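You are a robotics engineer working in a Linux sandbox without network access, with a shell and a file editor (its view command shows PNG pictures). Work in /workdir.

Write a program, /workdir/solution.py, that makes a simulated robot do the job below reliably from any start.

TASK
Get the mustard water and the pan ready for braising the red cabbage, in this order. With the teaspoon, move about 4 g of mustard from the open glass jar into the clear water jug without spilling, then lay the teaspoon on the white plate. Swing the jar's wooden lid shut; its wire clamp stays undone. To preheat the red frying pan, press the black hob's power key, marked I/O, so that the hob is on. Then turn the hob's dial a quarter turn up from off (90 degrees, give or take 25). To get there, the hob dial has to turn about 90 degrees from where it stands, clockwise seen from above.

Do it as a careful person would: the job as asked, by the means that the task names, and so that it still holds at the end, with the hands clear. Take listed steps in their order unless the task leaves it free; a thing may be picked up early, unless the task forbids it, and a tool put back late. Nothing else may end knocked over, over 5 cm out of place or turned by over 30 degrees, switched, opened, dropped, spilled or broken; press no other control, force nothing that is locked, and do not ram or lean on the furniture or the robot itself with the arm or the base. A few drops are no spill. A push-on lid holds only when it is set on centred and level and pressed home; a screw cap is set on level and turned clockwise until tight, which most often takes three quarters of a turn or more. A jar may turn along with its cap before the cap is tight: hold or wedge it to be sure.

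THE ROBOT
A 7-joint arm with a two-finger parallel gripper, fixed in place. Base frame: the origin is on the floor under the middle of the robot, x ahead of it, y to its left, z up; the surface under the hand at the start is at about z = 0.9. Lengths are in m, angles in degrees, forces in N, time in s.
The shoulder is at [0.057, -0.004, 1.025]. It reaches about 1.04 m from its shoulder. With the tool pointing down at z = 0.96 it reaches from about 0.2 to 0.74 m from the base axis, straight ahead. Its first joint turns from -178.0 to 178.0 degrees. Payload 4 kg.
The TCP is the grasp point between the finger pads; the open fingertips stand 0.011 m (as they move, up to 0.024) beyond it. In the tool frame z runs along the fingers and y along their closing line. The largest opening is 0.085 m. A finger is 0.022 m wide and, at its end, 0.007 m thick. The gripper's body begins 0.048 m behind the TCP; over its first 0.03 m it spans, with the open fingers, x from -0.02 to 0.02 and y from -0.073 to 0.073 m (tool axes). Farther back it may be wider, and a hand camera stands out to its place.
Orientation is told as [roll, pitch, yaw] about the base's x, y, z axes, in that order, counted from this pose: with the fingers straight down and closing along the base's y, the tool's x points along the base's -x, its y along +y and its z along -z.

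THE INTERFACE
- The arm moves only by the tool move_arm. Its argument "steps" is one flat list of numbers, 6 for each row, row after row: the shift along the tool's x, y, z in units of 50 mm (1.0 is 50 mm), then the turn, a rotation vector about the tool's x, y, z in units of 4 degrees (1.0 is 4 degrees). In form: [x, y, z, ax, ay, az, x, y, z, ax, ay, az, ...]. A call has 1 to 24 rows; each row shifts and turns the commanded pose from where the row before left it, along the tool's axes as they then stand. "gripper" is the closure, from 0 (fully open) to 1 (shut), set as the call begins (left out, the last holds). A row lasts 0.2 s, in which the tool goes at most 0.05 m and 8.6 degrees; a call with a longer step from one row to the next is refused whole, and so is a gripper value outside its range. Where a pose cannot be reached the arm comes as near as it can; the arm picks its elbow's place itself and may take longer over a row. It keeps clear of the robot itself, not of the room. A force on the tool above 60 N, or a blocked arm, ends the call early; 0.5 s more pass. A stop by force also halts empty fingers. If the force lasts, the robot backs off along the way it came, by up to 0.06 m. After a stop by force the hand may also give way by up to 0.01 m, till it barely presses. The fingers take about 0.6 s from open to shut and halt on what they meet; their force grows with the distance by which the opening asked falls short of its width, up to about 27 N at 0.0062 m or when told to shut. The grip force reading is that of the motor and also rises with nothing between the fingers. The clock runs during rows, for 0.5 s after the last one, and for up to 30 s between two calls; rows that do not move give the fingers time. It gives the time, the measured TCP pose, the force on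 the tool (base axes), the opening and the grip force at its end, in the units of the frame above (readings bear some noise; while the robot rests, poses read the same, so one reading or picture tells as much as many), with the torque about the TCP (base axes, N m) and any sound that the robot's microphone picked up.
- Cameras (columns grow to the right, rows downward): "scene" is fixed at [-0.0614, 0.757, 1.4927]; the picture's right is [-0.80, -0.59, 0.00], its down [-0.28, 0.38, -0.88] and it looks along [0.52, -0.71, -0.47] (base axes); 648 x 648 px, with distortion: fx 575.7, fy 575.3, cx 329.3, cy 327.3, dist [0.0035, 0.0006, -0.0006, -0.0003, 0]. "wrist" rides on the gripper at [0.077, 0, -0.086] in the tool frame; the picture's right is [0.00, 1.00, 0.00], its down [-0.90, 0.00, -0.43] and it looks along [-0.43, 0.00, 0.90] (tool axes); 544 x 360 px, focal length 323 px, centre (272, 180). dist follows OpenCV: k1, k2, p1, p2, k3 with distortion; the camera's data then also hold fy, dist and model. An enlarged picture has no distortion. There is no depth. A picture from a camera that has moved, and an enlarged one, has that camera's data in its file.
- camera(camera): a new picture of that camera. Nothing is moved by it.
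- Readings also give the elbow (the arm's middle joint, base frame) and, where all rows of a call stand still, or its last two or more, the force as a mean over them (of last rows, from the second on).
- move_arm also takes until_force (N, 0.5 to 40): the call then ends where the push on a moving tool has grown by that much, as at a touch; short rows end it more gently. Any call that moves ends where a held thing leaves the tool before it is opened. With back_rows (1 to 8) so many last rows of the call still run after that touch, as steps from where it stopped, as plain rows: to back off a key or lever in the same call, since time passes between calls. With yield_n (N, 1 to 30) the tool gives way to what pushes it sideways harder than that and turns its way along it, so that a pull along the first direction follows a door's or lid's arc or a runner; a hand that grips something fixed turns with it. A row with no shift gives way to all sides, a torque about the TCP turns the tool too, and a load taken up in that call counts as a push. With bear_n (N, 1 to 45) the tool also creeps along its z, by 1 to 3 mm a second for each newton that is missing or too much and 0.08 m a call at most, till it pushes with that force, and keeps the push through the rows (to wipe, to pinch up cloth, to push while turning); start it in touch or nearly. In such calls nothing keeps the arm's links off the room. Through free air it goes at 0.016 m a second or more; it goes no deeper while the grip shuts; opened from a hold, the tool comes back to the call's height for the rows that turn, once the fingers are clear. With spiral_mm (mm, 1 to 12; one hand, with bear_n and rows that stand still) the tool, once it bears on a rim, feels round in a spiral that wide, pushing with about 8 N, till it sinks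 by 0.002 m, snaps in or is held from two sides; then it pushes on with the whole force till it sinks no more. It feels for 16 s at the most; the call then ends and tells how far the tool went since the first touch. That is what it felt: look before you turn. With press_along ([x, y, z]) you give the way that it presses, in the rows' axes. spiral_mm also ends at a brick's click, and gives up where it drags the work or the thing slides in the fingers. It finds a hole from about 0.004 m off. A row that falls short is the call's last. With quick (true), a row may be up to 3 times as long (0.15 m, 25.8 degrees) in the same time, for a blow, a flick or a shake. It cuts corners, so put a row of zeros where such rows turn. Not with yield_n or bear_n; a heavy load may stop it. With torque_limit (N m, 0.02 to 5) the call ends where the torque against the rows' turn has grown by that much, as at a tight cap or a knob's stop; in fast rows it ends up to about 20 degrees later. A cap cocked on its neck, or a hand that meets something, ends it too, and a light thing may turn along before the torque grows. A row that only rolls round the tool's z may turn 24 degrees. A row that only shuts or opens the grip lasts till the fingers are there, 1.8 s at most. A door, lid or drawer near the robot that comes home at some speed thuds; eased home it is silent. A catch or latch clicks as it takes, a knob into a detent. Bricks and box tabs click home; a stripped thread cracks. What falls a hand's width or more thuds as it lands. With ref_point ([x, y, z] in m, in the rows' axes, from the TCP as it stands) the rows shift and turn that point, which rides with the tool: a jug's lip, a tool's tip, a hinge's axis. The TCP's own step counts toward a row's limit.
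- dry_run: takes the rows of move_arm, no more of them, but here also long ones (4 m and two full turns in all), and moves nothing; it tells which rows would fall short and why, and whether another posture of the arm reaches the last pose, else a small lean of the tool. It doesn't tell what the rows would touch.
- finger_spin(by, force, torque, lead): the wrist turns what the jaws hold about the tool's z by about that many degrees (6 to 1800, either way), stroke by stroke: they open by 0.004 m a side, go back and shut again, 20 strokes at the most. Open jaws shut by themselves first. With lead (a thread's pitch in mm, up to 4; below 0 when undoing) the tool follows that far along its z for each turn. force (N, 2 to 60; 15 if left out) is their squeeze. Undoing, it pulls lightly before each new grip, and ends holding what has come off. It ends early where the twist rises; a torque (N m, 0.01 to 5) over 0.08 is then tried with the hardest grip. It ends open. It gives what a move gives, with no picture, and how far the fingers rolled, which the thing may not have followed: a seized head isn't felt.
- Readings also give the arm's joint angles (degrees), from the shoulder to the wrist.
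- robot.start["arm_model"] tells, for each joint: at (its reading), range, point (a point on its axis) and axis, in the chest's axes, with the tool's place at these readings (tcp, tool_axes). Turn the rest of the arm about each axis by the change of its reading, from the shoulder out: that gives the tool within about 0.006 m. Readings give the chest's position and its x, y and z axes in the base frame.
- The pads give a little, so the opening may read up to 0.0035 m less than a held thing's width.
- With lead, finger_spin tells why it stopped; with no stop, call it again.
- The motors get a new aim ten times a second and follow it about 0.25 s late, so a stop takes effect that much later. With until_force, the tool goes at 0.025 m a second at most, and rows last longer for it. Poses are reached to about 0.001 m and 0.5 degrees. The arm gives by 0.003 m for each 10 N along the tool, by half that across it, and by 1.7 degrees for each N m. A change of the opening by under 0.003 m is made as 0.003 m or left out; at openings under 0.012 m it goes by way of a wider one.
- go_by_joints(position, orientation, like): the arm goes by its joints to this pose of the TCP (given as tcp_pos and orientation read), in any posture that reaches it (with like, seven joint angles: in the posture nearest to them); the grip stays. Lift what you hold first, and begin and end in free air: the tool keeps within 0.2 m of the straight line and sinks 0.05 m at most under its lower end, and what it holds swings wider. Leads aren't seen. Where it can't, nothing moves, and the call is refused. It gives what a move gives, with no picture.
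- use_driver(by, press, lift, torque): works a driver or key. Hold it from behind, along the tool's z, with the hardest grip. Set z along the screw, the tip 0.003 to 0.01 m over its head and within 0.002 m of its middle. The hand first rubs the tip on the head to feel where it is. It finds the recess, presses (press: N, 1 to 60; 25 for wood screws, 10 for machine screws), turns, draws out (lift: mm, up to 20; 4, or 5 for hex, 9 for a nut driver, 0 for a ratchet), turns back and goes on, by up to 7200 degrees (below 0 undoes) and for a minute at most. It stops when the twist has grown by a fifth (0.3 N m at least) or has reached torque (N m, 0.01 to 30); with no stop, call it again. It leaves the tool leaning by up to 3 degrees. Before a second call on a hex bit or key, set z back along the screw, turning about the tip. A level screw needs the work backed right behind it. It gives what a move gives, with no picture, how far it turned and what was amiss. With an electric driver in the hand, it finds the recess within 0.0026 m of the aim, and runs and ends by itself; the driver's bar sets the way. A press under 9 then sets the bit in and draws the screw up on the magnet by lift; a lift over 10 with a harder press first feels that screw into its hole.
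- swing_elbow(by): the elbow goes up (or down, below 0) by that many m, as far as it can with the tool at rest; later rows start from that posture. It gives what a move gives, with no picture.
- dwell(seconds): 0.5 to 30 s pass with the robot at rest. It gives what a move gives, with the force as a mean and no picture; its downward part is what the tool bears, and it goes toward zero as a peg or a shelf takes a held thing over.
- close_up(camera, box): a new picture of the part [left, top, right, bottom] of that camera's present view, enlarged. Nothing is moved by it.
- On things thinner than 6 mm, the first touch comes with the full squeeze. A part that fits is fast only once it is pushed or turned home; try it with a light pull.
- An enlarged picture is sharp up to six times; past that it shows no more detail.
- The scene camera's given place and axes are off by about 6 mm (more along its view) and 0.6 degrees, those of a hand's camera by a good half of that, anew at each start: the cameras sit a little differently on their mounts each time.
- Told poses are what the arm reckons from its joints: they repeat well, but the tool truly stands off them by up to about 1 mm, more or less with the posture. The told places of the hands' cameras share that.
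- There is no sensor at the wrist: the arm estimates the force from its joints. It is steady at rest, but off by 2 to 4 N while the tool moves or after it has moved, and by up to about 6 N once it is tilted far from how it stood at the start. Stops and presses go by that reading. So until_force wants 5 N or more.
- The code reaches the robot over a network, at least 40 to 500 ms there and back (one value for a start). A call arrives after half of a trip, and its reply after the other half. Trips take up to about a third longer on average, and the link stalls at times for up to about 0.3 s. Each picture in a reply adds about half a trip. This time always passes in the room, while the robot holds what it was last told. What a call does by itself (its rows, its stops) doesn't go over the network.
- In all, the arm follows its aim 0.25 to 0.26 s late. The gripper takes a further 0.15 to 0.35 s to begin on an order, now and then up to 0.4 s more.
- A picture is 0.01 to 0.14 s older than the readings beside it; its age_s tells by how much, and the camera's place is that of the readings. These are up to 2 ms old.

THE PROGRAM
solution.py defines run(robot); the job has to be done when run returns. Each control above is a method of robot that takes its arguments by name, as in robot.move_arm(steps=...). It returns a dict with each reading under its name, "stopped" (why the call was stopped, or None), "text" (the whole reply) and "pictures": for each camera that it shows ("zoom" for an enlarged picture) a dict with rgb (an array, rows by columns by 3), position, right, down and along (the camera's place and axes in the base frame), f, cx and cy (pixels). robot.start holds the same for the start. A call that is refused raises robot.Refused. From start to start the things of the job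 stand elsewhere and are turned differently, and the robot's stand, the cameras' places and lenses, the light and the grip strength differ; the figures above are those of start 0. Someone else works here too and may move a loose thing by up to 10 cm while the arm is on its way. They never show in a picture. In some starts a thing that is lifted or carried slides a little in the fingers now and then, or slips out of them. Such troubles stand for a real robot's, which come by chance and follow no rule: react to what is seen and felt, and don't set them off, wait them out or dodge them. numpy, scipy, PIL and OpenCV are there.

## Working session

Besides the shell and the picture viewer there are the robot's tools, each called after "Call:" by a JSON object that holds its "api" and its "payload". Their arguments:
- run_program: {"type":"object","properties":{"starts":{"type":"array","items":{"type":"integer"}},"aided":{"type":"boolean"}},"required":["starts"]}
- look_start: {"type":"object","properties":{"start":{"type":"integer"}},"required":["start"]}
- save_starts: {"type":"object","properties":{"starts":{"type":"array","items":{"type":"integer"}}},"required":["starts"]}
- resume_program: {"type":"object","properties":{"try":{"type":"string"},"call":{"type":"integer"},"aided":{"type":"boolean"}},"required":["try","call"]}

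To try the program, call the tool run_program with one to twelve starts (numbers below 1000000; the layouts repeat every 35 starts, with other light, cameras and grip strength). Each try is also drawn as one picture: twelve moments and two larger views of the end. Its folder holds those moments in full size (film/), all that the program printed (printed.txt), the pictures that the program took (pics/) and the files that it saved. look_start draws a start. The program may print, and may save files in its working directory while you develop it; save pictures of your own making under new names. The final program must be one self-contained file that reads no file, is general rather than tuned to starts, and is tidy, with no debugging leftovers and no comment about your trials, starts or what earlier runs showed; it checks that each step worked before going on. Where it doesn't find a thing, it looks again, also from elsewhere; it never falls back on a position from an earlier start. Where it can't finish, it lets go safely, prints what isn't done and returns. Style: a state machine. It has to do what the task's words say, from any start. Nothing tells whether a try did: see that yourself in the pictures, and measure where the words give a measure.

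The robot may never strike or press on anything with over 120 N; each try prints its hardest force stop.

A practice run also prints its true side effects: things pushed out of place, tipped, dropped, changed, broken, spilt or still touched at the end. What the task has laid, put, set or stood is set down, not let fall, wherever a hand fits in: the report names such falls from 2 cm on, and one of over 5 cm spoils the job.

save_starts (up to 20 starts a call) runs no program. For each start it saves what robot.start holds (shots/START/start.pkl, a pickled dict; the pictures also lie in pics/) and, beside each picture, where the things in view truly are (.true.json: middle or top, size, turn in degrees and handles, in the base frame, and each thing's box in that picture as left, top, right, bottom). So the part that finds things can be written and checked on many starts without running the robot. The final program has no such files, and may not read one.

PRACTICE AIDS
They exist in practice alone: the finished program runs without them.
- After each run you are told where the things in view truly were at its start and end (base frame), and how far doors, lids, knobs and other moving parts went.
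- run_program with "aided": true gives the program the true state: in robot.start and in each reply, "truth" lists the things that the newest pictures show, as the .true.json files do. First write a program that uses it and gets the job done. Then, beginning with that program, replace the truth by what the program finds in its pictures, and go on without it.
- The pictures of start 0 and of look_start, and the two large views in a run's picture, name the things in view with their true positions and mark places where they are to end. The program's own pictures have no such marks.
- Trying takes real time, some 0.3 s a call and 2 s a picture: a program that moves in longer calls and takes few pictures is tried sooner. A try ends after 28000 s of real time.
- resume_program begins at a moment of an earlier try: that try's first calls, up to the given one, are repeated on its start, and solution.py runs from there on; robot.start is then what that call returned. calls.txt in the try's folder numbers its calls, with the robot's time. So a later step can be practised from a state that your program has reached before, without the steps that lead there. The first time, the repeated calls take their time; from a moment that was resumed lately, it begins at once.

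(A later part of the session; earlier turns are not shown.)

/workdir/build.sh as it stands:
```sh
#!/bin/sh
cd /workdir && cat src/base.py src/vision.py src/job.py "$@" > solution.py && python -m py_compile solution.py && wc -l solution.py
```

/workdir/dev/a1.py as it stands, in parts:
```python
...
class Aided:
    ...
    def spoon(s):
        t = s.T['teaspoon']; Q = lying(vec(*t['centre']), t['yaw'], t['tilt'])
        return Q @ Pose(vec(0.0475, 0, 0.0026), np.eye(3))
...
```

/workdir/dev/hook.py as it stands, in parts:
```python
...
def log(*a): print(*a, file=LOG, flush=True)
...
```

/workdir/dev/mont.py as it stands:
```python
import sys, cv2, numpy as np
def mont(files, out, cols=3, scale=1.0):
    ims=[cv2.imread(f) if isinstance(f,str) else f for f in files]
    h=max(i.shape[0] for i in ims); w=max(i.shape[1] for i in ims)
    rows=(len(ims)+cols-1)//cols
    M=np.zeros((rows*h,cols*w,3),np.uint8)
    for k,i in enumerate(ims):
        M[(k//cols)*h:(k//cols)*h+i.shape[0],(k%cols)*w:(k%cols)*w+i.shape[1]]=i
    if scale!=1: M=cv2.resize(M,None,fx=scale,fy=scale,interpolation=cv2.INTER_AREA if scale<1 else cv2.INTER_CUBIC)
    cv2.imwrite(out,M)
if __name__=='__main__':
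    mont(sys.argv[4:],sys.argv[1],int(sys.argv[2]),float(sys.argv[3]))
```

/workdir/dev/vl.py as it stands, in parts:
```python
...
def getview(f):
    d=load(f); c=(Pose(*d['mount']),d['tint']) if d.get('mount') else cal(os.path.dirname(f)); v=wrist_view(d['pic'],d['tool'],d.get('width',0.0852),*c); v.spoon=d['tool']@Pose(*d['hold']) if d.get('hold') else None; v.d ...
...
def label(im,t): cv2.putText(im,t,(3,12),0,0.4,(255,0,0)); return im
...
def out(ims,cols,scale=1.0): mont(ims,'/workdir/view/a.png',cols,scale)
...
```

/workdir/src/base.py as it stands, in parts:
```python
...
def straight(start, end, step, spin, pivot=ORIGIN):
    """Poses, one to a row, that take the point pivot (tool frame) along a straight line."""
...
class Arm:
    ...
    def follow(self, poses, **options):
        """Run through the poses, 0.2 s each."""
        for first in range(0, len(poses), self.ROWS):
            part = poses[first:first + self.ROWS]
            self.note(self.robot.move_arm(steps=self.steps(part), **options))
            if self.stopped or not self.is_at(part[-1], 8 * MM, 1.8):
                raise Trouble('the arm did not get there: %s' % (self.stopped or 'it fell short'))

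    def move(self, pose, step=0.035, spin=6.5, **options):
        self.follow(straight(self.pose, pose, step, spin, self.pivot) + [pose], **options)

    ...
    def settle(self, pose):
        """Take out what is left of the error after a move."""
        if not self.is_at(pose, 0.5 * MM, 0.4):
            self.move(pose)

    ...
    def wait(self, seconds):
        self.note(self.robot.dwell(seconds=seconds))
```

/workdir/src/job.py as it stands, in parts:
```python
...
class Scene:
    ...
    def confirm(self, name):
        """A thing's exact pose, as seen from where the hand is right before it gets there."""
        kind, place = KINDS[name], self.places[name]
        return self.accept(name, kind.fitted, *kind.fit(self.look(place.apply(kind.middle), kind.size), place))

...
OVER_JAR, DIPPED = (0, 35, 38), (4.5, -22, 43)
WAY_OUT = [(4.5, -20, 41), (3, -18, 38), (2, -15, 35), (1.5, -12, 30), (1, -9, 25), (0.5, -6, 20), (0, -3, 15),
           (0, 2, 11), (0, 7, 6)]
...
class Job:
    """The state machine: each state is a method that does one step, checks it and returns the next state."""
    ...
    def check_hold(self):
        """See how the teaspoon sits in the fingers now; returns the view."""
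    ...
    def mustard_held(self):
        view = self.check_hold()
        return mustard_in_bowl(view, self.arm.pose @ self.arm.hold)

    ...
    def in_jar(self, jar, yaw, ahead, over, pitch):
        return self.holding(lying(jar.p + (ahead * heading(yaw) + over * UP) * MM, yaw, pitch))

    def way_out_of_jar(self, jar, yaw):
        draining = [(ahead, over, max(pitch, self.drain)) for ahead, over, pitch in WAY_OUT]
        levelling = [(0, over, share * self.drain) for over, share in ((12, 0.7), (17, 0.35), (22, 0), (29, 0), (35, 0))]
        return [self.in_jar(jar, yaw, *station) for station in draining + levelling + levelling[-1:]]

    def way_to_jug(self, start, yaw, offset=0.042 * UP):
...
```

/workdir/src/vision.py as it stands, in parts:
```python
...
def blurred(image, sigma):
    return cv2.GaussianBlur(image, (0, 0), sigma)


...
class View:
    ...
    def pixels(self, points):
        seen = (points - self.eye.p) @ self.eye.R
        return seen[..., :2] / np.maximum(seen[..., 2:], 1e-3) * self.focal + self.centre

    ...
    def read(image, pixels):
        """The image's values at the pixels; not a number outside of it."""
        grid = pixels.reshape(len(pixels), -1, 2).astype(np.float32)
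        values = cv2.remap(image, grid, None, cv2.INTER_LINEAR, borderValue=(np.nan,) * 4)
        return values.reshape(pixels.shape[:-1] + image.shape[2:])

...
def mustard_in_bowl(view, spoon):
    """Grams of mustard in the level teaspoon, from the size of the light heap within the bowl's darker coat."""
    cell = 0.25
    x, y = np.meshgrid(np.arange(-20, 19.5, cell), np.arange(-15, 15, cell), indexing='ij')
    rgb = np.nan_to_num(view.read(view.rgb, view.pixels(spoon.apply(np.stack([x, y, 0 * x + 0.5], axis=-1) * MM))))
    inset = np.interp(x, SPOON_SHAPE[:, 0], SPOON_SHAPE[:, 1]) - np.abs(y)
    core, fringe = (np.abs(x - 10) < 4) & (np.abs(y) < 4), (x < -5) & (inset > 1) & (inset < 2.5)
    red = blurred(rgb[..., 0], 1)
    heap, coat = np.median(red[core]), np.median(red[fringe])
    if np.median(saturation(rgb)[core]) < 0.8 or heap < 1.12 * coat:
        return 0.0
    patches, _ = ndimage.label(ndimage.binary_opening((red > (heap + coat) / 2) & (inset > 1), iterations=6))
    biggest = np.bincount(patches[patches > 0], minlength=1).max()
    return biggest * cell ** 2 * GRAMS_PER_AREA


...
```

Call:
{"api": "run_program", "payload": {"starts": [2,6,11,14], "aided": true}}

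```text
start 2: the program ran to its end; ended at 132 s after 70 calls; force stops 0; side effects: spilled 5 ml or g; teaspoon is still touched; something was spilt; picture: runs/017_start2/film.png
truly, at the start (base frame, m): teaspoon middle [0.296, 0.474, 0.907], turned -48.0 degrees; clip-top mustard jar middle [0.65, 0.351, 0.957], turned -76.0 degrees; water jug middle [0.316, 0.108, 0.972], turned -161.0 degrees; side plate middle [0.348, -0.113, 0.91], turned -91.0 degrees; wooden jar lid middle [0.67, 0.272, 1.022], turned to 125.0 degrees (shut 0.0, open 125.0); hob power key middle [0.587, -0.145, 0.952], slid to -0.0 (shut 0.0, open 0.002); hob dial middle [0.587, -0.335, 0.965], turned to 0.0 degrees (shut 0.0, open 235.0); silicone turner middle [0.647, -0.015, 0.908], turned 180.0 degrees; heap of mustard middle [0.595, 0.294, 0.927]
truly, at the end (base frame, m): teaspoon middle [0.443, 0.37, 0.996], turned 57.0 degrees; clip-top mustard jar middle [0.65, 0.351, 0.957], turned -76.0 degrees; water jug middle [0.316, 0.108, 0.972], turned -161.0 degrees; side plate middle [0.348, -0.113, 0.91], turned -91.0 degrees; wooden jar lid middle [0.67, 0.272, 1.022], turned to 125.0 degrees (shut 0.0, open 125.0); hob power key middle [0.587, -0.145, 0.952], slid to -0.0 (shut 0.0, open 0.002); hob dial middle [0.587, -0.335, 0.965], turned to 0.0 degrees (shut 0.0, open 235.0); wire clamp bow middle [0.63, 0.427, 1.007], slid to -0.0 (shut 0.0, open 0.009); wire clamp loop middle [0.634, 0.413, 1.006], turned to 235.0 degrees (shut 0.0, open 235.0); wire clamp lever middle [0.637, 0.401, 1.017], turned to 154.1 degrees (shut 0.0, open 155.0); heap of mustard middle [0.595, 0.294, 0.927]; little mustard dish middle [0.595, 0.293, 0.918], turned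 -94.0 degrees; burlap cloth middle [0.664, 0.329, 0.901], its own corners [[0.467, 0.436, 0.901], [0.617, 0.109, 0.901], [0.862, 0.222, 0.901], [0.715, 0.55, 0.901]], 100% lying open; frankfurter sausage middle [0.65, 0.247, 0.927]; hot dog bun middle [0.656, 0.24, 0.931]
truly, parts that move: wooden jar lid turns from 0 (shut) to 125 (open) degrees: 125 at the start, 125 to 125 on the way, 125 at the end; hob power key slides from 0 (shut) to 2 (open) mm: -0 at the start, -0 to -0 on the way, -0 at the end; hob dial turns from 0 (shut) to 235 (open) degrees: 0 at the start, 0 to 0 on the way, 0 at the end; wire clamp lever turns from 0 (shut) to 155 (open) degrees: 155 at the start, 154.1 to 155 on the way, 154.1 at the end; wire clamp loop turns from 0 (shut) to 235 (open) degrees: 235 at the start, 235 to 235 on the way, 235 at the end; wire clamp bow slides from 0 (shut) to 9 (open) mm: -0 at the start, -0 to -0 on the way, -0 at the end
Not done: the mustard is not in the jug; the teaspoon is not on the plate; the jar is not shut; the hob is not on; the dial is not turned up.

start 6: the program ran to its end; ended at 137 s after 71 calls; force stops 0; side effects: spilled 4 ml or g; teaspoon is still touched; something was spilt; picture: runs/017_start6/film.png
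truly, at the start (base frame, m): teaspoon middle [0.299, 0.5, 0.907], turned -66.0 degrees; clip-top mustard jar middle [0.65, 0.401, 0.957], turned -76.0 degrees; water jug middle [0.318, 0.043, 0.972], turned -23.0 degrees; side plate middle [0.364, -0.321, 0.91], turned 33.0 degrees; wooden jar lid middle [0.67, 0.322, 1.022], turned to 125.0 degrees (shut 0.0, open 125.0); hob power key middle [0.587, -0.095, 0.952], slid to -0.0 (shut 0.0, open 0.002); hob dial middle [0.587, -0.285, 0.965], turned to 0.0 degrees (shut 0.0, open 235.0); silicone turner middle [0.648, 0.035, 0.908], turned 180.0 degrees
truly, at the end (base frame, m): teaspoon middle [0.442, 0.418, 0.997], turned 60.0 degrees; clip-top mustard jar middle [0.65, 0.401, 0.957], turned -76.0 degrees; water jug middle [0.318, 0.043, 0.972], turned -23.0 degrees; side plate middle [0.364, -0.321, 0.91], turned 33.0 degrees; wooden jar lid middle [0.67, 0.322, 1.022], turned to 125.0 degrees (shut 0.0, open 125.0); hob power key middle [0.587, -0.095, 0.952], slid to -0.0 (shut 0.0, open 0.002); hob dial middle [0.587, -0.285, 0.965], turned to 0.0 degrees (shut 0.0, open 235.0); wire clamp bow middle [0.63, 0.477, 1.007], slid to -0.0 (shut 0.0, open 0.009); wire clamp lever middle [0.637, 0.451, 1.017], turned to 154.0 degrees (shut 0.0, open 155.0); wire clamp loop middle [0.634, 0.463, 1.006], turned to 235.0 degrees (shut 0.0, open 235.0); heap of mustard middle [0.595, 0.344, 0.927]; little mustard dish middle [0.595, 0.343, 0.918], turned -92.0 degrees; burlap cloth middle [0.664, 0.379, 0.901], its own corners [[0.467, 0.486, 0.901], [0.617, 0.159, 0.901], [0.862, 0.272, 0.901], [0.715, 0.6, 0.901]], 100% lying open; frankfurter sausage middle [0.65, 0.297, 0.927]; hot dog bun middle [0.656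, 0.29, 0.931]; utensil drawer middle [0.406, 0.3, 0.768], slid to 0.0 (shut 0.0, open 0.34)
truly, parts that move: wooden jar lid turns from 0 (shut) to 125 (open) degrees: 125 at the start, 125 to 125 on the way, 125 at the end; hob power key slides from 0 (shut) to 2 (open) mm: -0 at the start, -0 to -0 on the way, -0 at the end; hob dial turns from 0 (shut) to 235 (open) degrees: 0 at the start, 0 to 0 on the way, 0 at the end; wire clamp lever turns from 0 (shut) to 155 (open) degrees: 155 at the start, 154 to 155 on the way, 154 at the end; wire clamp loop turns from 0 (shut) to 235 (open) degrees: 235 at the start, 235 to 235 on the way, 235 at the end; wire clamp bow slides from 0 (shut) to 9 (open) mm: -0 at the start, -0 to -0 on the way, -0 at the end; utensil drawer slides from 0 (shut) to 340 (open) mm: 0 at the start, 0 to 0 on the way, 0 at the end; cutlery drawer slides from 0 (shut) to 340 (open) mm: 0 at the start, 0 to 0 on the way, 0 at the end
Not done: the mustard is not in the jug; the teaspoon is not on the plate; the jar is not shut; the hob is not on; the dial is not turned up.

start 11: the program ran to its end; ended at 101 s after 54 calls; force stops 0; side effects: spilled 5 ml or g; teaspoon is still touched; something was spilt; picture: runs/017_start11/film.png
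truly, at the start (base frame, m): teaspoon middle [0.435, 0.257, 0.907], turned -21.0 degrees; clip-top mustard jar middle [0.7, 0.301, 0.957], turned -76.0 degrees; water jug middle [0.343, -0.015, 0.972], turned -101.0 degrees; side plate middle [0.437, -0.247, 0.91], turned -99.0 degrees; wooden jar lid middle [0.72, 0.222, 1.022], turned to 125.0 degrees (shut 0.0, open 125.0); hob power key middle [0.637, -0.195, 0.952], slid to -0.0 (shut 0.0, open 0.002); hob dial middle [0.637, -0.385, 0.965], turned to 0.0 degrees (shut 0.0, open 235.0)
truly, at the end (base frame, m): teaspoon middle [0.491, 0.319, 0.997], turned 51.0 degrees; clip-top mustard jar middle [0.7, 0.301, 0.957], turned -76.0 degrees; water jug middle [0.343, -0.015, 0.972], turned -101.0 degrees; side plate middle [0.437, -0.247, 0.91], turned -99.0 degrees; wooden jar lid middle [0.72, 0.222, 1.022], turned to 125.0 degrees (shut 0.0, open 125.0); hob power key middle [0.637, -0.195, 0.952], slid to -0.0 (shut 0.0, open 0.002); hob dial middle [0.637, -0.385, 0.965], turned to 0.0 degrees (shut 0.0, open 235.0); wire clamp lever middle [0.687, 0.351, 1.017], turned to 154.1 degrees (shut 0.0, open 155.0); heap of mustard middle [0.645, 0.244, 0.927]; little mustard dish middle [0.645, 0.243, 0.918], turned -92.0 degrees; burlap cloth middle [0.714, 0.279, 0.901], its own corners [[0.517, 0.386, 0.901], [0.667, 0.059, 0.901], [0.912, 0.172, 0.901], [0.765, 0.5, 0.901]], 100% lying open; frankfurter sausage middle [0.7, 0.197, 0.927]; hot dog bun middle [0.706, 0.19, 0.931]
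truly, parts that move: wooden jar lid turns from 0 (shut) to 125 (open) degrees: 125 at the start, 125 to 125 on the way, 125 at the end; hob power key slides from 0 (shut) to 2 (open) mm: -0 at the start, -0 to -0 on the way, -0 at the end; hob dial turns from 0 (shut) to 235 (open) degrees: 0 at the start, 0 to 0 on the way, 0 at the end; wire clamp lever turns from 0 (shut) to 155 (open) degrees: 155 at the start, 154.1 to 155 on the way, 154.1 at the end; wire clamp bow slides from 0 (shut) to 9 (open) mm: -0 at the start, -0 to -0 on the way, -0 at the end; wire clamp loop turns from 0 (shut) to 235 (open) degrees: 235 at the start, 235 to 235 on the way, 235 at the end
Not done: the mustard is not in the jug; the teaspoon is not on the plate; the jar is not shut; the hob is not on; the dial is not turned up.

start 14: the program ran to its end; ended at 134 s after 70 calls; force stops 0; side effects: spilled 5 ml or g; teaspoon is still touched; something was spilt; picture: runs/017_start14/film.png
truly, at the start (base frame, m): teaspoon middle [0.27, 0.29, 0.907], turned 101.0 degrees; clip-top mustard jar middle [0.65, 0.351, 0.957], turned -76.0 degrees; water jug middle [0.34, 0.099, 0.972], turned -19.0 degrees; side plate middle [0.425, -0.316, 0.91], turned 177.0 degrees; wooden jar lid middle [0.67, 0.272, 1.022], turned to 125.0 degrees (shut 0.0, open 125.0); hob power key middle [0.587, -0.145, 0.952], slid to -0.0 (shut 0.0, open 0.002); hob dial middle [0.587, -0.335, 0.965], turned to 0.0 degrees (shut 0.0, open 235.0)
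truly, at the end (base frame, m): teaspoon middle [0.44, 0.37, 0.997], turned 44.0 degrees; clip-top mustard jar middle [0.65, 0.351, 0.957], turned -76.0 degrees; water jug middle [0.34, 0.099, 0.972], turned -19.0 degrees; side plate middle [0.425, -0.316, 0.91], turned 177.0 degrees; hob power key middle [0.587, -0.145, 0.952], slid to -0.0 (shut 0.0, open 0.002); hob dial middle [0.587, -0.335, 0.965], turned to 0.0 degrees (shut 0.0, open 235.0); wire clamp bow middle [0.63, 0.427, 1.007], slid to -0.0 (shut 0.0, open 0.009); wire clamp loop middle [0.634, 0.413, 1.006], turned to 235.0 degrees (shut 0.0, open 235.0); wire clamp lever middle [0.637, 0.401, 1.017], turned to 154.2 degrees (shut 0.0, open 155.0); heap of mustard middle [0.595, 0.293, 0.927]; little mustard dish middle [0.595, 0.293, 0.918], turned -93.0 degrees; burlap cloth middle [0.664, 0.329, 0.901], its own corners [[0.467, 0.436, 0.901], [0.617, 0.109, 0.901], [0.862, 0.222, 0.901], [0.715, 0.55, 0.901]], 100% lying open; frankfurter sausage middle [0.65, 0.247, 0.927]; hot dog bun middle [0.656, 0.24, 0.931]; utensil drawer middle [0.406, 0.25, 0.768], slid to 0.0 (shut 0.0, open 0.34)
truly, parts that move: wooden jar lid turns from 0 (shut) to 125 (open) degrees: 125 at the start, 125 to 125 on the way, 125 at the end; hob power key slides from 0 (shut) to 2 (open) mm: -0 at the start, -0 to -0 on the way, -0 at the end; hob dial turns from 0 (shut) to 235 (open) degrees: 0 at the start, 0 to 0 on the way, 0 at the end; wire clamp lever turns from 0 (shut) to 155 (open) degrees: 155 at the start, 154.2 to 155 on the way, 154.2 at the end; wire clamp loop turns from 0 (shut) to 235 (open) degrees: 235 at the start, 235 to 235 on the way, 235 at the end; wire clamp bow slides from 0 (shut) to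 9 (open) mm: -0 at the start, -0 to -0 on the way, -0 at the end; utensil drawer slides from 0 (shut) to 340 (open) mm: 0 at the start, 0 to 0 on the way, 0 at the end
Not done: the mustard is not in the jug; the teaspoon is not on the plate; the jar is not shut; the hob is not on; the dial is not turned up.
```

```bash
cd /workdir && python dev/summ.py 017
```

```text
017_start2 LTUTS 4.6 4.5 0.0 corner -63..-62 joints 3
    s:spoon 0.50/1 s:jar 0.75/3 s:jug 0.58/1 s:plate 0.91/1 s:panel 0.89/1 f:jug 0.92/2 f:jar 0.50/1 open 0.75/0 f:spoon 0.41/1 f:held 0.55/2
017_start6 LTUTS 4.1 4.0 0.0 corner -64..-63 joints 3
    s:spoon 0.49/4 s:jar 0.73/3 s:jug 0.44/2 s:plate 0.88/2 s:panel 0.86/1 f:jug 0.89/1 f:jar 0.38/1 open 0.66/0 f:spoon 0.44/0 f:held 0.54/1
017_start11 LTS 4.5 4.5 0.0 corner -63..-62 joints 4
    s:spoon 0.54/2 s:jar 0.76/4 s:jug 0.52/2 s:plate 0.87/2 s:panel 0.71/1 f:jug 0.90/0 f:jar 0.37/1 open 0.68/1 f:spoon 0.45/0 f:held 0.54/2
017_start14 LTUTS 4.5 3.5 0.0 corner -64..-61 joints 3
    s:spoon 0.52/3 s:jar 0.74/5 s:jug 0.56/2 s:plate 0.91/2 s:panel 0.83/3 f:jug 0.93/2 f:jar 0.48/2 open 0.69/2 f:spoon 0.47/1 f:held 0.50/2
```

```bash
cd /workdir && cat > dev/x_drain.py <<'E'

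GRAMS_OFF = 9
def series(s):
    a = s.arm; jar = s.scene.places['jar']; yaw = (a.pose @ a.hold).yaw
    for drain in (17, 23, 27, 30, 33, 36, 39, 30):
        s.drain = drain
        a.move(s.in_jar(jar, yaw, *OVER_JAR), step=0.015); a.settle(s.in_jar(jar, yaw, *OVER_JAR))
        a.move(s.in_jar(jar, yaw, *DIPPED), step=0.006); a.wait(2.5)
        a.follow(s.way_out_of_jar(jar, yaw)); a.wait(1); g = s.mustard_held(); a.wait(3)
        log('RESULT drain', drain, '%.2f %.2f' % (g, s.mustard_held()))
    s.drain = 15
    a.move(s.in_jar(jar, yaw, *OVER_JAR), step=0.015); a.move(s.in_jar(jar, yaw, *DIPPED), step=0.006); a.wait(2.5)
    a.follow(s.way_out_of_jar(jar, yaw)); a.wait(1); log('RESULT full', '%.2f' % s.mustard_held())
    for pitch in (10, 15, 20, 25, 30, 35):
        a.move(s.in_jar(jar, yaw, -6, 22, pitch), step=0.01); a.wait(3)
        a.move(s.in_jar(jar, yaw, 0, 35, 0), step=0.01); a.wait(1); log('RESULT tip', pitch, '%.2f' % s.mustard_held())
Job.carry = series
E
./build.sh dev/hook.py dev/x_drain.py
```

```text
1467 solution.py
```

Call:
{"api": "run_program", "payload": {"starts": [11,14], "aided": true}}

```text
start 11: the program ran to its end; ended at 419 s after 210 calls; force stops 0; side effects: none; picture: runs/018_start11/film.png
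truly, at the start (base frame, m): teaspoon middle [0.435, 0.257, 0.907], turned -21.0 degrees; clip-top mustard jar middle [0.7, 0.301, 0.957], turned -76.0 degrees; water jug middle [0.343, -0.015, 0.972], turned -101.0 degrees; side plate middle [0.437, -0.247, 0.91], turned -99.0 degrees; wooden jar lid middle [0.72, 0.222, 1.022], turned to 125.0 degrees (shut 0.0, open 125.0); hob power key middle [0.637, -0.195, 0.952], slid to -0.0 (shut 0.0, open 0.002); hob dial middle [0.637, -0.385, 0.965], turned to 0.0 degrees (shut 0.0, open 235.0)
truly, at the end (base frame, m): teaspoon middle [0.437, -0.247, 0.913], turned 70.0 degrees; clip-top mustard jar middle [0.699, 0.301, 0.957], turned -75.0 degrees; water jug middle [0.343, -0.015, 0.972], turned -101.0 degrees; side plate middle [0.437, -0.247, 0.91], turned -99.0 degrees; wooden jar lid middle [0.72, 0.223, 1.022], turned to 125.0 degrees (shut 0.0, open 125.0); hob power key middle [0.637, -0.195, 0.952], slid to -0.0 (shut 0.0, open 0.002); hob dial middle [0.637, -0.385, 0.965], turned to 0.0 degrees (shut 0.0, open 235.0); silicone turner middle [0.697, -0.065, 0.908], turned 180.0 degrees; glass hob middle [0.785, -0.3, 0.926], turned -90.0 degrees; red frying pan middle [0.796, -0.389, 0.995], turned -108.0 degrees
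truly, parts that move: wooden jar lid turns from 0 (shut) to 125 (open) degrees: 125 at the start, 125 to 125 on the way, 125 at the end; hob power key slides from 0 (shut) to 2 (open) mm: -0 at the start, -0 to -0 on the way, -0 at the end; hob dial turns from 0 (shut) to 235 (open) degrees: 0 at the start, 0 to 0 on the way, 0 at the end; wire clamp lever turns from 0 (shut) to 155 (open) degrees: 155 at the start, 145.1 to 155 on the way, 145.1 at the end; wire clamp bow slides from 0 (shut) to 9 (open) mm: -0 at the start, -0 to -0 on the way, 0 at the end; wire clamp loop turns from 0 (shut) to 235 (open) degrees: 235 at the start, 235 to 235 on the way, 235 at the end
series: row 11 steps farther than a row can; nothing moved
series: row 11 steps farther than a row can; nothing moved
series: row 11 steps farther than a row can; nothing moved
series: row 11 steps farther than a row can; nothing moved
series: row 11 steps farther than a row can; nothing moved
series: row 11 steps farther than a row can; nothing moved
Not done: the mustard is not in the jug; the teaspoon is not on the plate; the jar is not shut; the hob is not on; the dial is not turned up.

start 14: the program ran to its end; ended at 472 s after 225 calls; force stops 0; side effects: spilled 3 ml or g; something was spilt; picture: runs/018_start14/film.png
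truly, at the start (base frame, m): teaspoon middle [0.27, 0.29, 0.907], turned 101.0 degrees; clip-top mustard jar middle [0.65, 0.351, 0.957], turned -76.0 degrees; water jug middle [0.34, 0.099, 0.972], turned -19.0 degrees; side plate middle [0.425, -0.316, 0.91], turned 177.0 degrees; wooden jar lid middle [0.67, 0.272, 1.022], turned to 125.0 degrees (shut 0.0, open 125.0); hob power key middle [0.587, -0.145, 0.952], slid to -0.0 (shut 0.0, open 0.002); hob dial middle [0.587, -0.335, 0.965], turned to 0.0 degrees (shut 0.0, open 235.0)
truly, at the end (base frame, m): teaspoon middle [0.287, 0.359, 0.907], turned 149.0 degrees; clip-top mustard jar middle [0.649, 0.351, 0.957], turned -74.0 degrees; water jug middle [0.34, 0.099, 0.972], turned -19.0 degrees; side plate middle [0.425, -0.316, 0.91], turned 177.0 degrees; wooden jar lid middle [0.671, 0.273, 1.022], turned to 125.0 degrees (shut 0.0, open 125.0); hob power key middle [0.587, -0.145, 0.952], slid to -0.0 (shut 0.0, open 0.002); hob dial middle [0.587, -0.335, 0.965], turned to 0.0 degrees (shut 0.0, open 235.0); wire clamp lever middle [0.634, 0.404, 1.014], turned to 143.1 degrees (shut 0.0, open 155.0); wire clamp bow middle [0.628, 0.427, 0.999], slid to 0.0 (shut 0.0, open 0.009); wire clamp loop middle [0.632, 0.413, 1.001], turned to 235.0 degrees (shut 0.0, open 235.0); heap of mustard middle [0.602, 0.308, 0.927]; little mustard dish middle [0.603, 0.308, 0.919], turned 1.0 degrees; utensil drawer middle [0.406, 0.25, 0.768], slid to 0.0 (shut 0.0, open 0.34); frankfurter sausage middle [0.65, 0.247, 0.927]; hot dog bun middle [0.656, 0.24, 0.931]; burlap cloth middle [0.664, 0.329, 0.901], its own corners [[0.467, 0.436, 0.901], [0.617, 0.109, 0.901], [0.862, 0.222, 0.901], [0.715, 0.55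, 0.901]], 100% lying open
truly, parts that move: wooden jar lid turns from 0 (shut) to 125 (open) degrees: 125 at the start, 125 to 125 on the way, 125 at the end; hob power key slides from 0 (shut) to 2 (open) mm: -0 at the start, -0 to -0 on the way, -0 at the end; hob dial turns from 0 (shut) to 235 (open) degrees: 0 at the start, 0 to 0 on the way, 0 at the end; wire clamp lever turns from 0 (shut) to 155 (open) degrees: 155 at the start, 143.1 to 155 on the way, 143.1 at the end; wire clamp loop turns from 0 (shut) to 235 (open) degrees: 235 at the start, 235 to 235 on the way, 235 at the end; wire clamp bow slides from 0 (shut) to 9 (open) mm: -0 at the start, -0 to -0 on the way, 0 at the end; utensil drawer slides from 0 (shut) to 340 (open) mm: 0 at the start, 0 to 0 on the way, 0 at the end; linen drawer slides from 0 (shut) to 340 (open) mm: 0 at the start, 0 to 0 on the way, 0 at the end
series: row 11 steps farther than a row can; nothing moved
series: row 11 steps farther than a row can; nothing moved
series: row 11 steps farther than a row can; nothing moved
series: row 11 steps farther than a row can; nothing moved
series: row 11 steps farther than a row can; nothing moved
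series: row 11 steps farther than a row can; nothing moved
lay_spoon: the plate is not where it was
Not done: the mustard is not in the jug; the teaspoon is not on the plate; the jar is not shut; the hob is not on; the dial is not turned up.
```

```bash
cd /workdir && for r in runs/018*; do grep -E "RESULT|TROUBLE|MOVED" $r/log.txt | tr '\n' ';'; echo; done
```

```text
RESULT drain 17 4.75 4.66;RESULT drain 23 4.06 0.00;RESULT drain 17 4.04 4.02;RESULT drain 23 4.05 3.99;RESULT drain 17 4.29 4.29;RESULT drain 23 4.13 4.15;RESULT drain 17 4.32 4.31;RESULT drain 23 3.90 3.95;RESULT drain 17 4.24 4.28;RESULT drain 23 4.14 4.16;RESULT drain 17 3.69 0.00;RESULT drain 23 4.13 4.20;
RESULT drain 17 4.11 4.11;RESULT drain 23 4.19 4.22;RESULT drain 17 4.07 4.08;RESULT drain 23 2.28 2.28;RESULT drain 17 3.68 3.67;RESULT drain 23 4.35 4.35;RESULT drain 17 4.41 4.41;RESULT drain 23 4.42 4.54;RESULT drain 17 4.74 4.73;RESULT drain 23 4.46 4.46;RESULT drain 17 4.04 4.11;RESULT drain 23 4.24 4.25;TROUBLE lay_spoon Trouble('the plate is not where it was');
```

```bash
cd /workdir/dev && cat > t45.py <<'E'
from vl import *
import re
def bowls(run):
    L=open(run+'/log.txt').read().split('\n'); o=[]; last=None
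    for l in L:
        if l.startswith('  pic'): last=l.split()[1]
        if l.startswith('  mustard_in_bowl'): o.append((run+'/'+last+'.pkl',float(l.split()[1])))
    return o
if __name__=='__main__':
    ims=[]
    for r,ks in (('018_start11',(0,1,2,3,4,5,21,22)),('018_start14',(1,3,5,7,9,13,17,21)),('017_start14',(0,1,2)),('017_start2',(0,2)),('017_start6',(0,)),('013_start12',(0,)),('013_start8',(0,))):
        b=bowls('/workdir/runs/'+r)
        for k in ks:
            f,g=b[k]; v=getview(f); c=v.pixels(v.spoon.p).astype(int)
            im=np.ascontiguousarray(v.d['pic']['rgb'][max(c[1]-100,0):c[1]+100,c[0]-85:c[0]+85,::-1]); ims.append(label(im,'%s %.2f'%(r[4:],g)))
    out(ims,8,1.15)
E
python t45.py
```

```text
(no output)
```

View /workdir/view/a.png

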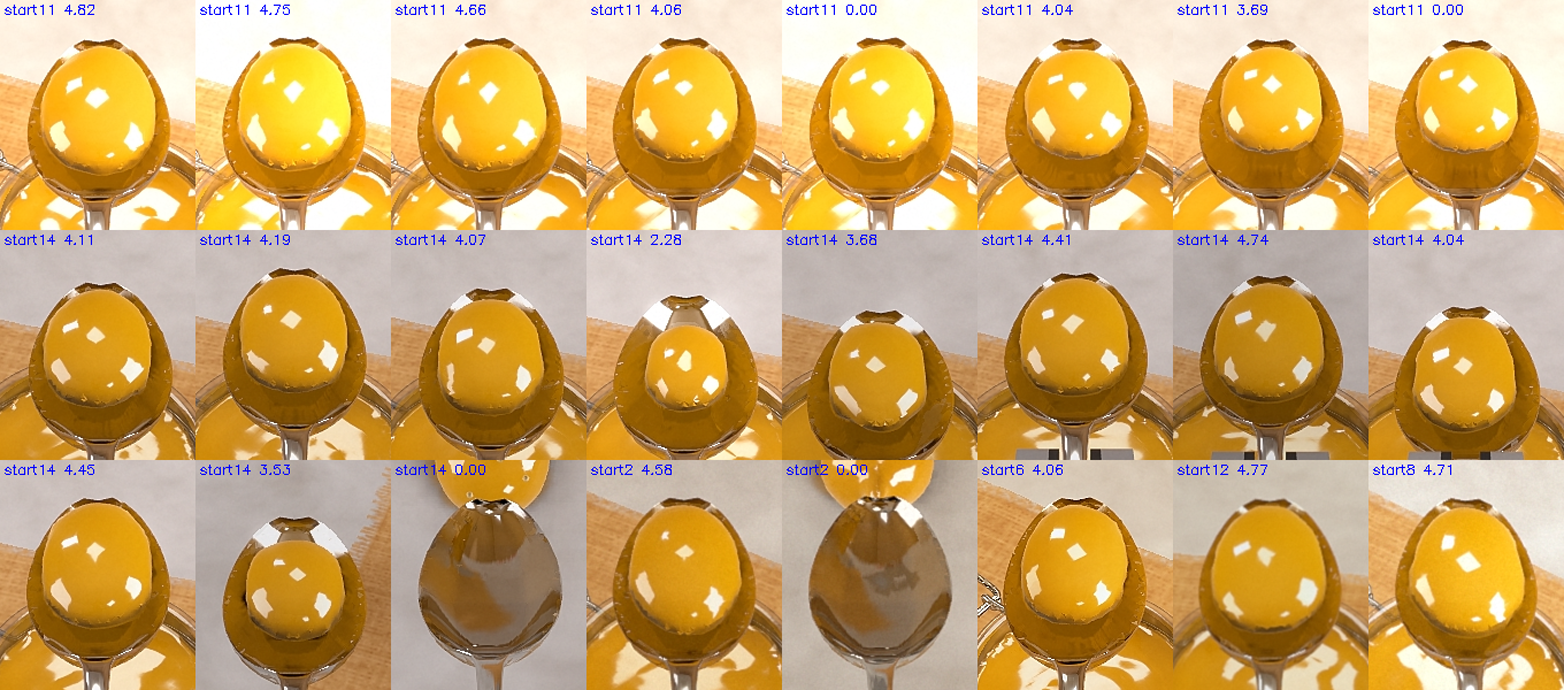

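```bash
cd /workdir && python - <<'E'
def sub(f,a,b):
    s=open(f).read(); assert s.count(a)==1,(f,a,s.count(a)); open(f,'w').write(s.replace(a,b))
V='src/vision.py'
sub(V,'''    red = blurred(rgb[..., 0], 1)
    heap, coat = np.median(red[core]), np.median(red[fringe])''','''    green = blurred(rgb[..., 1], 1)
    heap, coat = np.median(green[core]), np.median(green[fringe])''')
sub(V,"(red > (heap + coat) / 2)","(green > (heap + coat) / 2)")
J='src/job.py'
sub(J,'''        draining = [(ahead, over, max(pitch, self.drain)) for ahead, over, pitch in WAY_OUT]
        levelling = [(0, over, share * self.drain) for over, share in ((12, 0.7), (17, 0.35), (22, 0), (29, 0), (35, 0))]
        return [self.in_jar(jar, yaw, *station) for station in draining + levelling + levelling[-1:]]
''','''        poses = [self.in_jar(jar, yaw, ahead, over, max(pitch, self.drain)) for ahead, over, pitch in WAY_OUT]
        level = self.in_jar(jar, yaw, 0, 32, 0)
        return poses + straight(poses[-1], level, 0.015, 6, self.arm.pivot) + [level]
''')
sub('dev/x_drain.py',"Job.carry = series","    raise SystemExit\nJob.carry = series")
sub('dev/x_drain.py',"    raise SystemExit\n","")
sub('dev/x_drain.py',"g = s.mustard_held(); a.wait(3)\n        log('RESULT drain', drain, '%.2f %.2f' % (g, s.mustard_held()))","log('RESULT drain', drain, '%.2f' % s.mustard_held())")
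sub('dev/x_drain.py',"a.move(s.in_jar(jar, yaw, *OVER_JAR), step=0.015); a.settle","a.move(s.in_jar(jar, yaw, *OVER_JAR), step=0.015); s.check_hold(); jar = s.scene.confirm('jar'); a.settle")
sub('dev/x_drain.py',"(17, 23, 27, 30, 33, 36, 39, 30)","(17, 23, 27, 31, 35, 39, 31, 23, 17)")
E
./build.sh dev/hook.py dev/x_drain.py; cd dev; cat > t46.py <<'E'
from t45 import *
for r in sorted(glob.glob('/workdir/runs/01[2378]*')):
    o=[]
    for f,g in bowls(r):
        v=getview(f); o.append('%.2f>%.2f'%(g,mustard_in_bowl(v,v.spoon)))
    print(r[14:],' '.join(o))
E
python t46.py
```

```text
1466 solution.py
012_start0 4.79>4.70
012_start3 4.49>4.44
013_start12 4.77>4.70 0.00>0.00
013_start3 4.17>4.14 0.00>0.00
013_start8 4.71>4.59 0.00>0.00
017_start11 4.52>4.35 4.53>4.40 0.00>0.00
017_start14 4.45>4.43 3.53>0.00 0.00>0.00
017_start2 4.58>4.52 4.50>4.57 0.00>0.00
017_start6 4.06>3.99 4.01>4.00 0.00>0.00
018_start11 4.82>4.70 4.75>4.56 4.66>4.58 4.06>3.95 0.00>0.00 4.04>4.01 4.02>3.95 4.05>3.91 3.99>3.93 4.29>4.25 4.29>4.26 4.13>4.01 4.15>4.05 4.32>4.14 4.31>4.15 3.90>3.88 3.95>3.88 4.24>4.15 4.28>4.16 4.14>4.05 4.16>4.04 3.69>3.61 0.00>0.00 4.13>4.06 4.20>4.08
018_start14 4.18>4.13 4.11>4.18 4.11>4.10 4.19>4.17 4.22>4.21 4.07>4.66 4.08>4.08 2.28>0.00 2.28>2.70 3.68>0.00 3.67>3.71 4.35>4.31 4.35>4.36 4.41>4.43 4.41>4.42 4.42>4.38 4.54>4.43 4.74>4.70 4.73>4.77 4.46>4.50 4.46>4.45 4.04>0.00 4.11>4.07 4.24>4.28 4.25>4.25
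```

Call:
{"api": "run_program", "payload": {"starts": [11,2], "aided": true}}

```text
start 11: the program ran to its end; ended at 300 s after 164 calls; force stops 0; side effects: teaspoon is still touched; picture: runs/019_start11/film.png
truly, at the start (base frame, m): teaspoon middle [0.435, 0.257, 0.907], turned -21.0 degrees; clip-top mustard jar middle [0.7, 0.301, 0.957], turned -76.0 degrees; water jug middle [0.343, -0.015, 0.972], turned -101.0 degrees; side plate middle [0.437, -0.247, 0.91], turned -99.0 degrees; wooden jar lid middle [0.72, 0.222, 1.022], turned to 125.0 degrees (shut 0.0, open 125.0); hob power key middle [0.637, -0.195, 0.952], slid to -0.0 (shut 0.0, open 0.002); hob dial middle [0.637, -0.385, 0.965], turned to 0.0 degrees (shut 0.0, open 235.0)
truly, at the end (base frame, m): teaspoon middle [0.666, 0.266, 1.047], turned 45.0 degrees; clip-top mustard jar middle [0.7, 0.301, 0.957], turned -76.0 degrees; water jug middle [0.343, -0.015, 0.972], turned -101.0 degrees; side plate middle [0.437, -0.247, 0.91], turned -99.0 degrees; wooden jar lid middle [0.72, 0.223, 1.022], turned to 125.0 degrees (shut 0.0, open 125.0); hob power key middle [0.637, -0.195, 0.952], slid to -0.0 (shut 0.0, open 0.002); hob dial middle [0.637, -0.385, 0.965], turned to 0.0 degrees (shut 0.0, open 235.0); wire clamp lever middle [0.686, 0.354, 1.015], turned to 145.9 degrees (shut 0.0, open 155.0); heap of mustard middle [0.644, 0.244, 0.927]; wire clamp loop middle [0.684, 0.364, 1.002], turned to 235.0 degrees (shut 0.0, open 235.0); little mustard dish middle [0.644, 0.243, 0.918], turned -104.0 degrees; wire clamp bow middle [0.68, 0.378, 1.001], slid to 0.0 (shut 0.0, open 0.009); frankfurter sausage middle [0.7, 0.197, 0.927]; hot dog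 bun middle [0.706, 0.19, 0.931]; burlap cloth middle [0.714, 0.279, 0.901], its own corners [[0.517, 0.386, 0.901], [0.667, 0.059, 0.901], [0.912, 0.172, 0.901], [0.765, 0.5, 0.901]], 100% lying open; silicone turner middle [0.697, -0.065, 0.908], turned 180.0 degrees
truly, parts that move: wooden jar lid turns from 0 (shut) to 125 (open) degrees: 125 at the start, 125 to 125 on the way, 125 at the end; hob power key slides from 0 (shut) to 2 (open) mm: -0 at the start, -0 to -0 on the way, -0 at the end; hob dial turns from 0 (shut) to 235 (open) degrees: 0 at the start, 0 to 0 on the way, 0 at the end; wire clamp lever turns from 0 (shut) to 155 (open) degrees: 155 at the start, 145.9 to 155 on the way, 145.9 at the end; wire clamp bow slides from 0 (shut) to 9 (open) mm: -0 at the start, -0 to -0 on the way, 0 at the end; wire clamp loop turns from 0 (shut) to 235 (open) degrees: 235 at the start, 235 to 235 on the way, 235 at the end
Not done: the mustard is not in the jug; the teaspoon is not on the plate; the jar is not shut; the hob is not on; the dial is not turned up.

start 2: the program ran to its end; ended at 332 s after 180 calls; force stops 0; side effects: teaspoon is still touched; picture: runs/019_start2/film.png
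truly, at the start (base frame, m): teaspoon middle [0.296, 0.474, 0.907], turned -48.0 degrees; clip-top mustard jar middle [0.65, 0.351, 0.957], turned -76.0 degrees; water jug middle [0.316, 0.108, 0.972], turned -161.0 degrees; side plate middle [0.348, -0.113, 0.91], turned -91.0 degrees; wooden jar lid middle [0.67, 0.272, 1.022], turned to 125.0 degrees (shut 0.0, open 125.0); hob power key middle [0.587, -0.145, 0.952], slid to -0.0 (shut 0.0, open 0.002); hob dial middle [0.587, -0.335, 0.965], turned to 0.0 degrees (shut 0.0, open 235.0); silicone turner middle [0.647, -0.015, 0.908], turned 180.0 degrees; heap of mustard middle [0.595, 0.294, 0.927]
truly, at the end (base frame, m): teaspoon middle [0.62, 0.312, 1.046], turned 51.0 degrees; clip-top mustard jar middle [0.65, 0.352, 0.957], turned -76.0 degrees; water jug middle [0.316, 0.108, 0.972], turned -161.0 degrees; side plate middle [0.348, -0.113, 0.91], turned -91.0 degrees; wooden jar lid middle [0.67, 0.273, 1.022], turned to 125.0 degrees (shut 0.0, open 125.0); hob power key middle [0.587, -0.145, 0.952], slid to -0.0 (shut 0.0, open 0.002); hob dial middle [0.587, -0.335, 0.965], turned to 0.0 degrees (shut 0.0, open 235.0); wire clamp lever middle [0.636, 0.404, 1.015], turned to 146.3 degrees (shut 0.0, open 155.0); heap of mustard middle [0.595, 0.293, 0.927]; wire clamp loop middle [0.634, 0.414, 1.003], turned to 235.0 degrees (shut 0.0, open 235.0); little mustard dish middle [0.594, 0.293, 0.918], turned -102.0 degrees; hot dog bun middle [0.656, 0.24, 0.931]; frankfurter sausage middle [0.65, 0.247, 0.927]; wire clamp bow middle [0.63, 0.428, 1.002], slid to 0.0 (shut 0.0, open 0.009); burlap cloth middle [0.664, 0.329, 0.901], its own corners [[0.467, 0.436, 0.901], [0.617, 0.109, 0.901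], [0.862, 0.222, 0.901], [0.715, 0.55, 0.901]], 100% lying open; silicone turner middle [0.647, -0.015, 0.908], turned 180.0 degrees
truly, parts that move: wooden jar lid turns from 0 (shut) to 125 (open) degrees: 125 at the start, 125 to 125 on the way, 125 at the end; hob power key slides from 0 (shut) to 2 (open) mm: -0 at the start, -0 to -0 on the way, -0 at the end; hob dial turns from 0 (shut) to 235 (open) degrees: 0 at the start, 0 to 0 on the way, 0 at the end; wire clamp lever turns from 0 (shut) to 155 (open) degrees: 155 at the start, 146.3 to 155 on the way, 146.3 at the end; wire clamp loop turns from 0 (shut) to 235 (open) degrees: 235 at the start, 235 to 235 on the way, 235 at the end; wire clamp bow slides from 0 (shut) to 9 (open) mm: -0 at the start, -0 to -0 on the way, 0 at the end
Not done: the mustard is not in the jug; the teaspoon is not on the plate; the jar is not shut; the hob is not on; the dial is not turned up.
```

```bash
cd /workdir && for r in runs/019*; do grep -E "RESULT|TROUBLE|MOVED" $r/log.txt | sed 's/RESULT//' | tr '\n' ';'; echo; done; grep -E "fit_held|RESULT" runs/019_start11/log.txt | sed 's/.*err/err/' | head -36
```

```text
 drain 17 4.57; drain 23 4.07; drain 27 0.00; drain 31 3.64; drain 35 3.57; drain 39 0.00; drain 31 0.00; drain 23 3.81; drain 17 4.32; full 4.22; tip 10 4.21; tip 15 4.23; tip 20 4.12; tip 25 0.00; tip 30 0.00; tip 35 0.00;
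 drain 17 4.99; drain 23 4.75; drain 27 4.39; drain 31 3.85; drain 35 3.46; drain 39 3.39; drain 31 3.89; drain 23 4.64; drain 17 4.59; full 4.59; tip 10 4.59; tip 15 4.59; tip 20 4.44; tip 25 3.88; tip 30 0.00; tip 35 0.00;
err [ 1.2 -1.  -1. ] -0.3 hold [26.4  0.5 75.8] pitch 0.8 corner -63.4 (0.6s)
err [-0.3 -0.2 -0.8] 0.1 hold [26.5  0.6 74.8] pitch 37.5 corner -62.7 (0.6s)
err [ 0.2 -0.4 -1.3] 0.2 hold [26.5  0.6 74.8] pitch 37.7 corner -62.7 (0.7s)
err [ 0.2  0.4 -0.1] 0.2 hold [26.   0.3 75.9] pitch 0.7 corner -63.4 (0.5s)
err [ 0.3  0.1 -0.4] 0.3 hold [26.8  0.2 74.6] pitch 36.4 corner -62.9 (0.7s)
err [ 0.8  1.2 -1.1] 0.3 hold [26.   0.1 76.7] pitch 1.1 corner -64.1 (0.6s)
RESULT drain 17 4.57
err [ 0.4 -0.7 -2.4] 0.0 hold [26.  -0.  76.4] pitch 37.7 corner -63.9 (0.5s)
err [ 0.5  1.2 -0.4] 0.2 hold [25.9 -0.  76.8] pitch 0.4 corner -64.2 (0.7s)
RESULT drain 23 4.07
err [-0.6 -0.1 -2.7] 0.0 hold [26.  -0.1 76.1] pitch 37.6 corner -63.7 (0.6s)
err [ 0.5  0.9 -0.2] 0.3 hold [26.1 -0.1 76.7] pitch 0.7 corner -64.2 (0.6s)
RESULT drain 27 0.00
err [-0.4 -0.3 -1.3] -0.1 hold [26.4 -0.1 75.9] pitch 37.6 corner -63.7 (0.7s)
err [ 0.4  1.3 -0.5] 0.2 hold [26.1 -0.1 77.2] pitch 0.9 corner -64.6 (0.6s)
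RESULT drain 31 3.64
err [ 0.2 -0.6 -0.3] 0.5 hold [27.  -0.  75.1] pitch 36.2 corner -63.5 (0.6s)
err [ 1.6  0.8 -1.1] 0.0 hold [25.9 -0.1 77.7] pitch 1.4 corner -65.0 (0.6s)
RESULT drain 35 3.57
err [ 0.5 -0.1 -2.3] -0.1 hold [26.  -0.1 77.4] pitch 37.4 corner -64.8 (0.6s)
err [ 0.7  1.6 -2.1] 0.3 hold [25.9 -0.1 78.1] pitch 0.8 corner -65.3 (0.6s)
RESULT drain 39 0.00
err [-0.  -0.2 -1.9] 0.1 hold [26.1 -0.1 77.2] pitch 37.5 corner -64.6 (0.5s)
err [ 1.3  0.8 -1.2] 0.0 hold [25.9 -0.1 78.4] pitch 0.9 corner -65.5 (0.6s)
RESULT drain 31 0.00
err [ 0.3 -0.  -1.2] 0.5 hold [26.2 -0.2 77. ] pitch 37.7 corner -64.5 (0.6s)
err [ 1.3  0.9 -1. ] 0.2 hold [26.1 -0.1 78. ] pitch 0.8 corner -65.3 (0.5s)
RESULT drain 23 3.81
err [-0.1 -0.4 -0.8] -0.1 hold [26.9 -0.1 76.5] pitch 36.9 corner -64.6 (0.7s)
err [ 0.7  1.6 -1.4] 0.4 hold [26.2 -0.1 78.2] pitch 1.3 corner -65.5 (0.7s)
RESULT drain 17 4.32
err [ 0.5  1.1 -1.6] 0.2 hold [26.4 -0.1 78.1] pitch 0.6 corner -65.5 (0.6s)
RESULT full 4.22
err [ 0.8  1.2 -1.1] 0.0 hold [26.3 -0.1 78.4] pitch 0.1 corner -65.7 (0.6s)
RESULT tip 10 4.21
err [ 0.8  0.8 -1.3] -0.4 hold [26.4 -0.1 78.5] pitch 0.3 corner -65.9 (0.6s)
```

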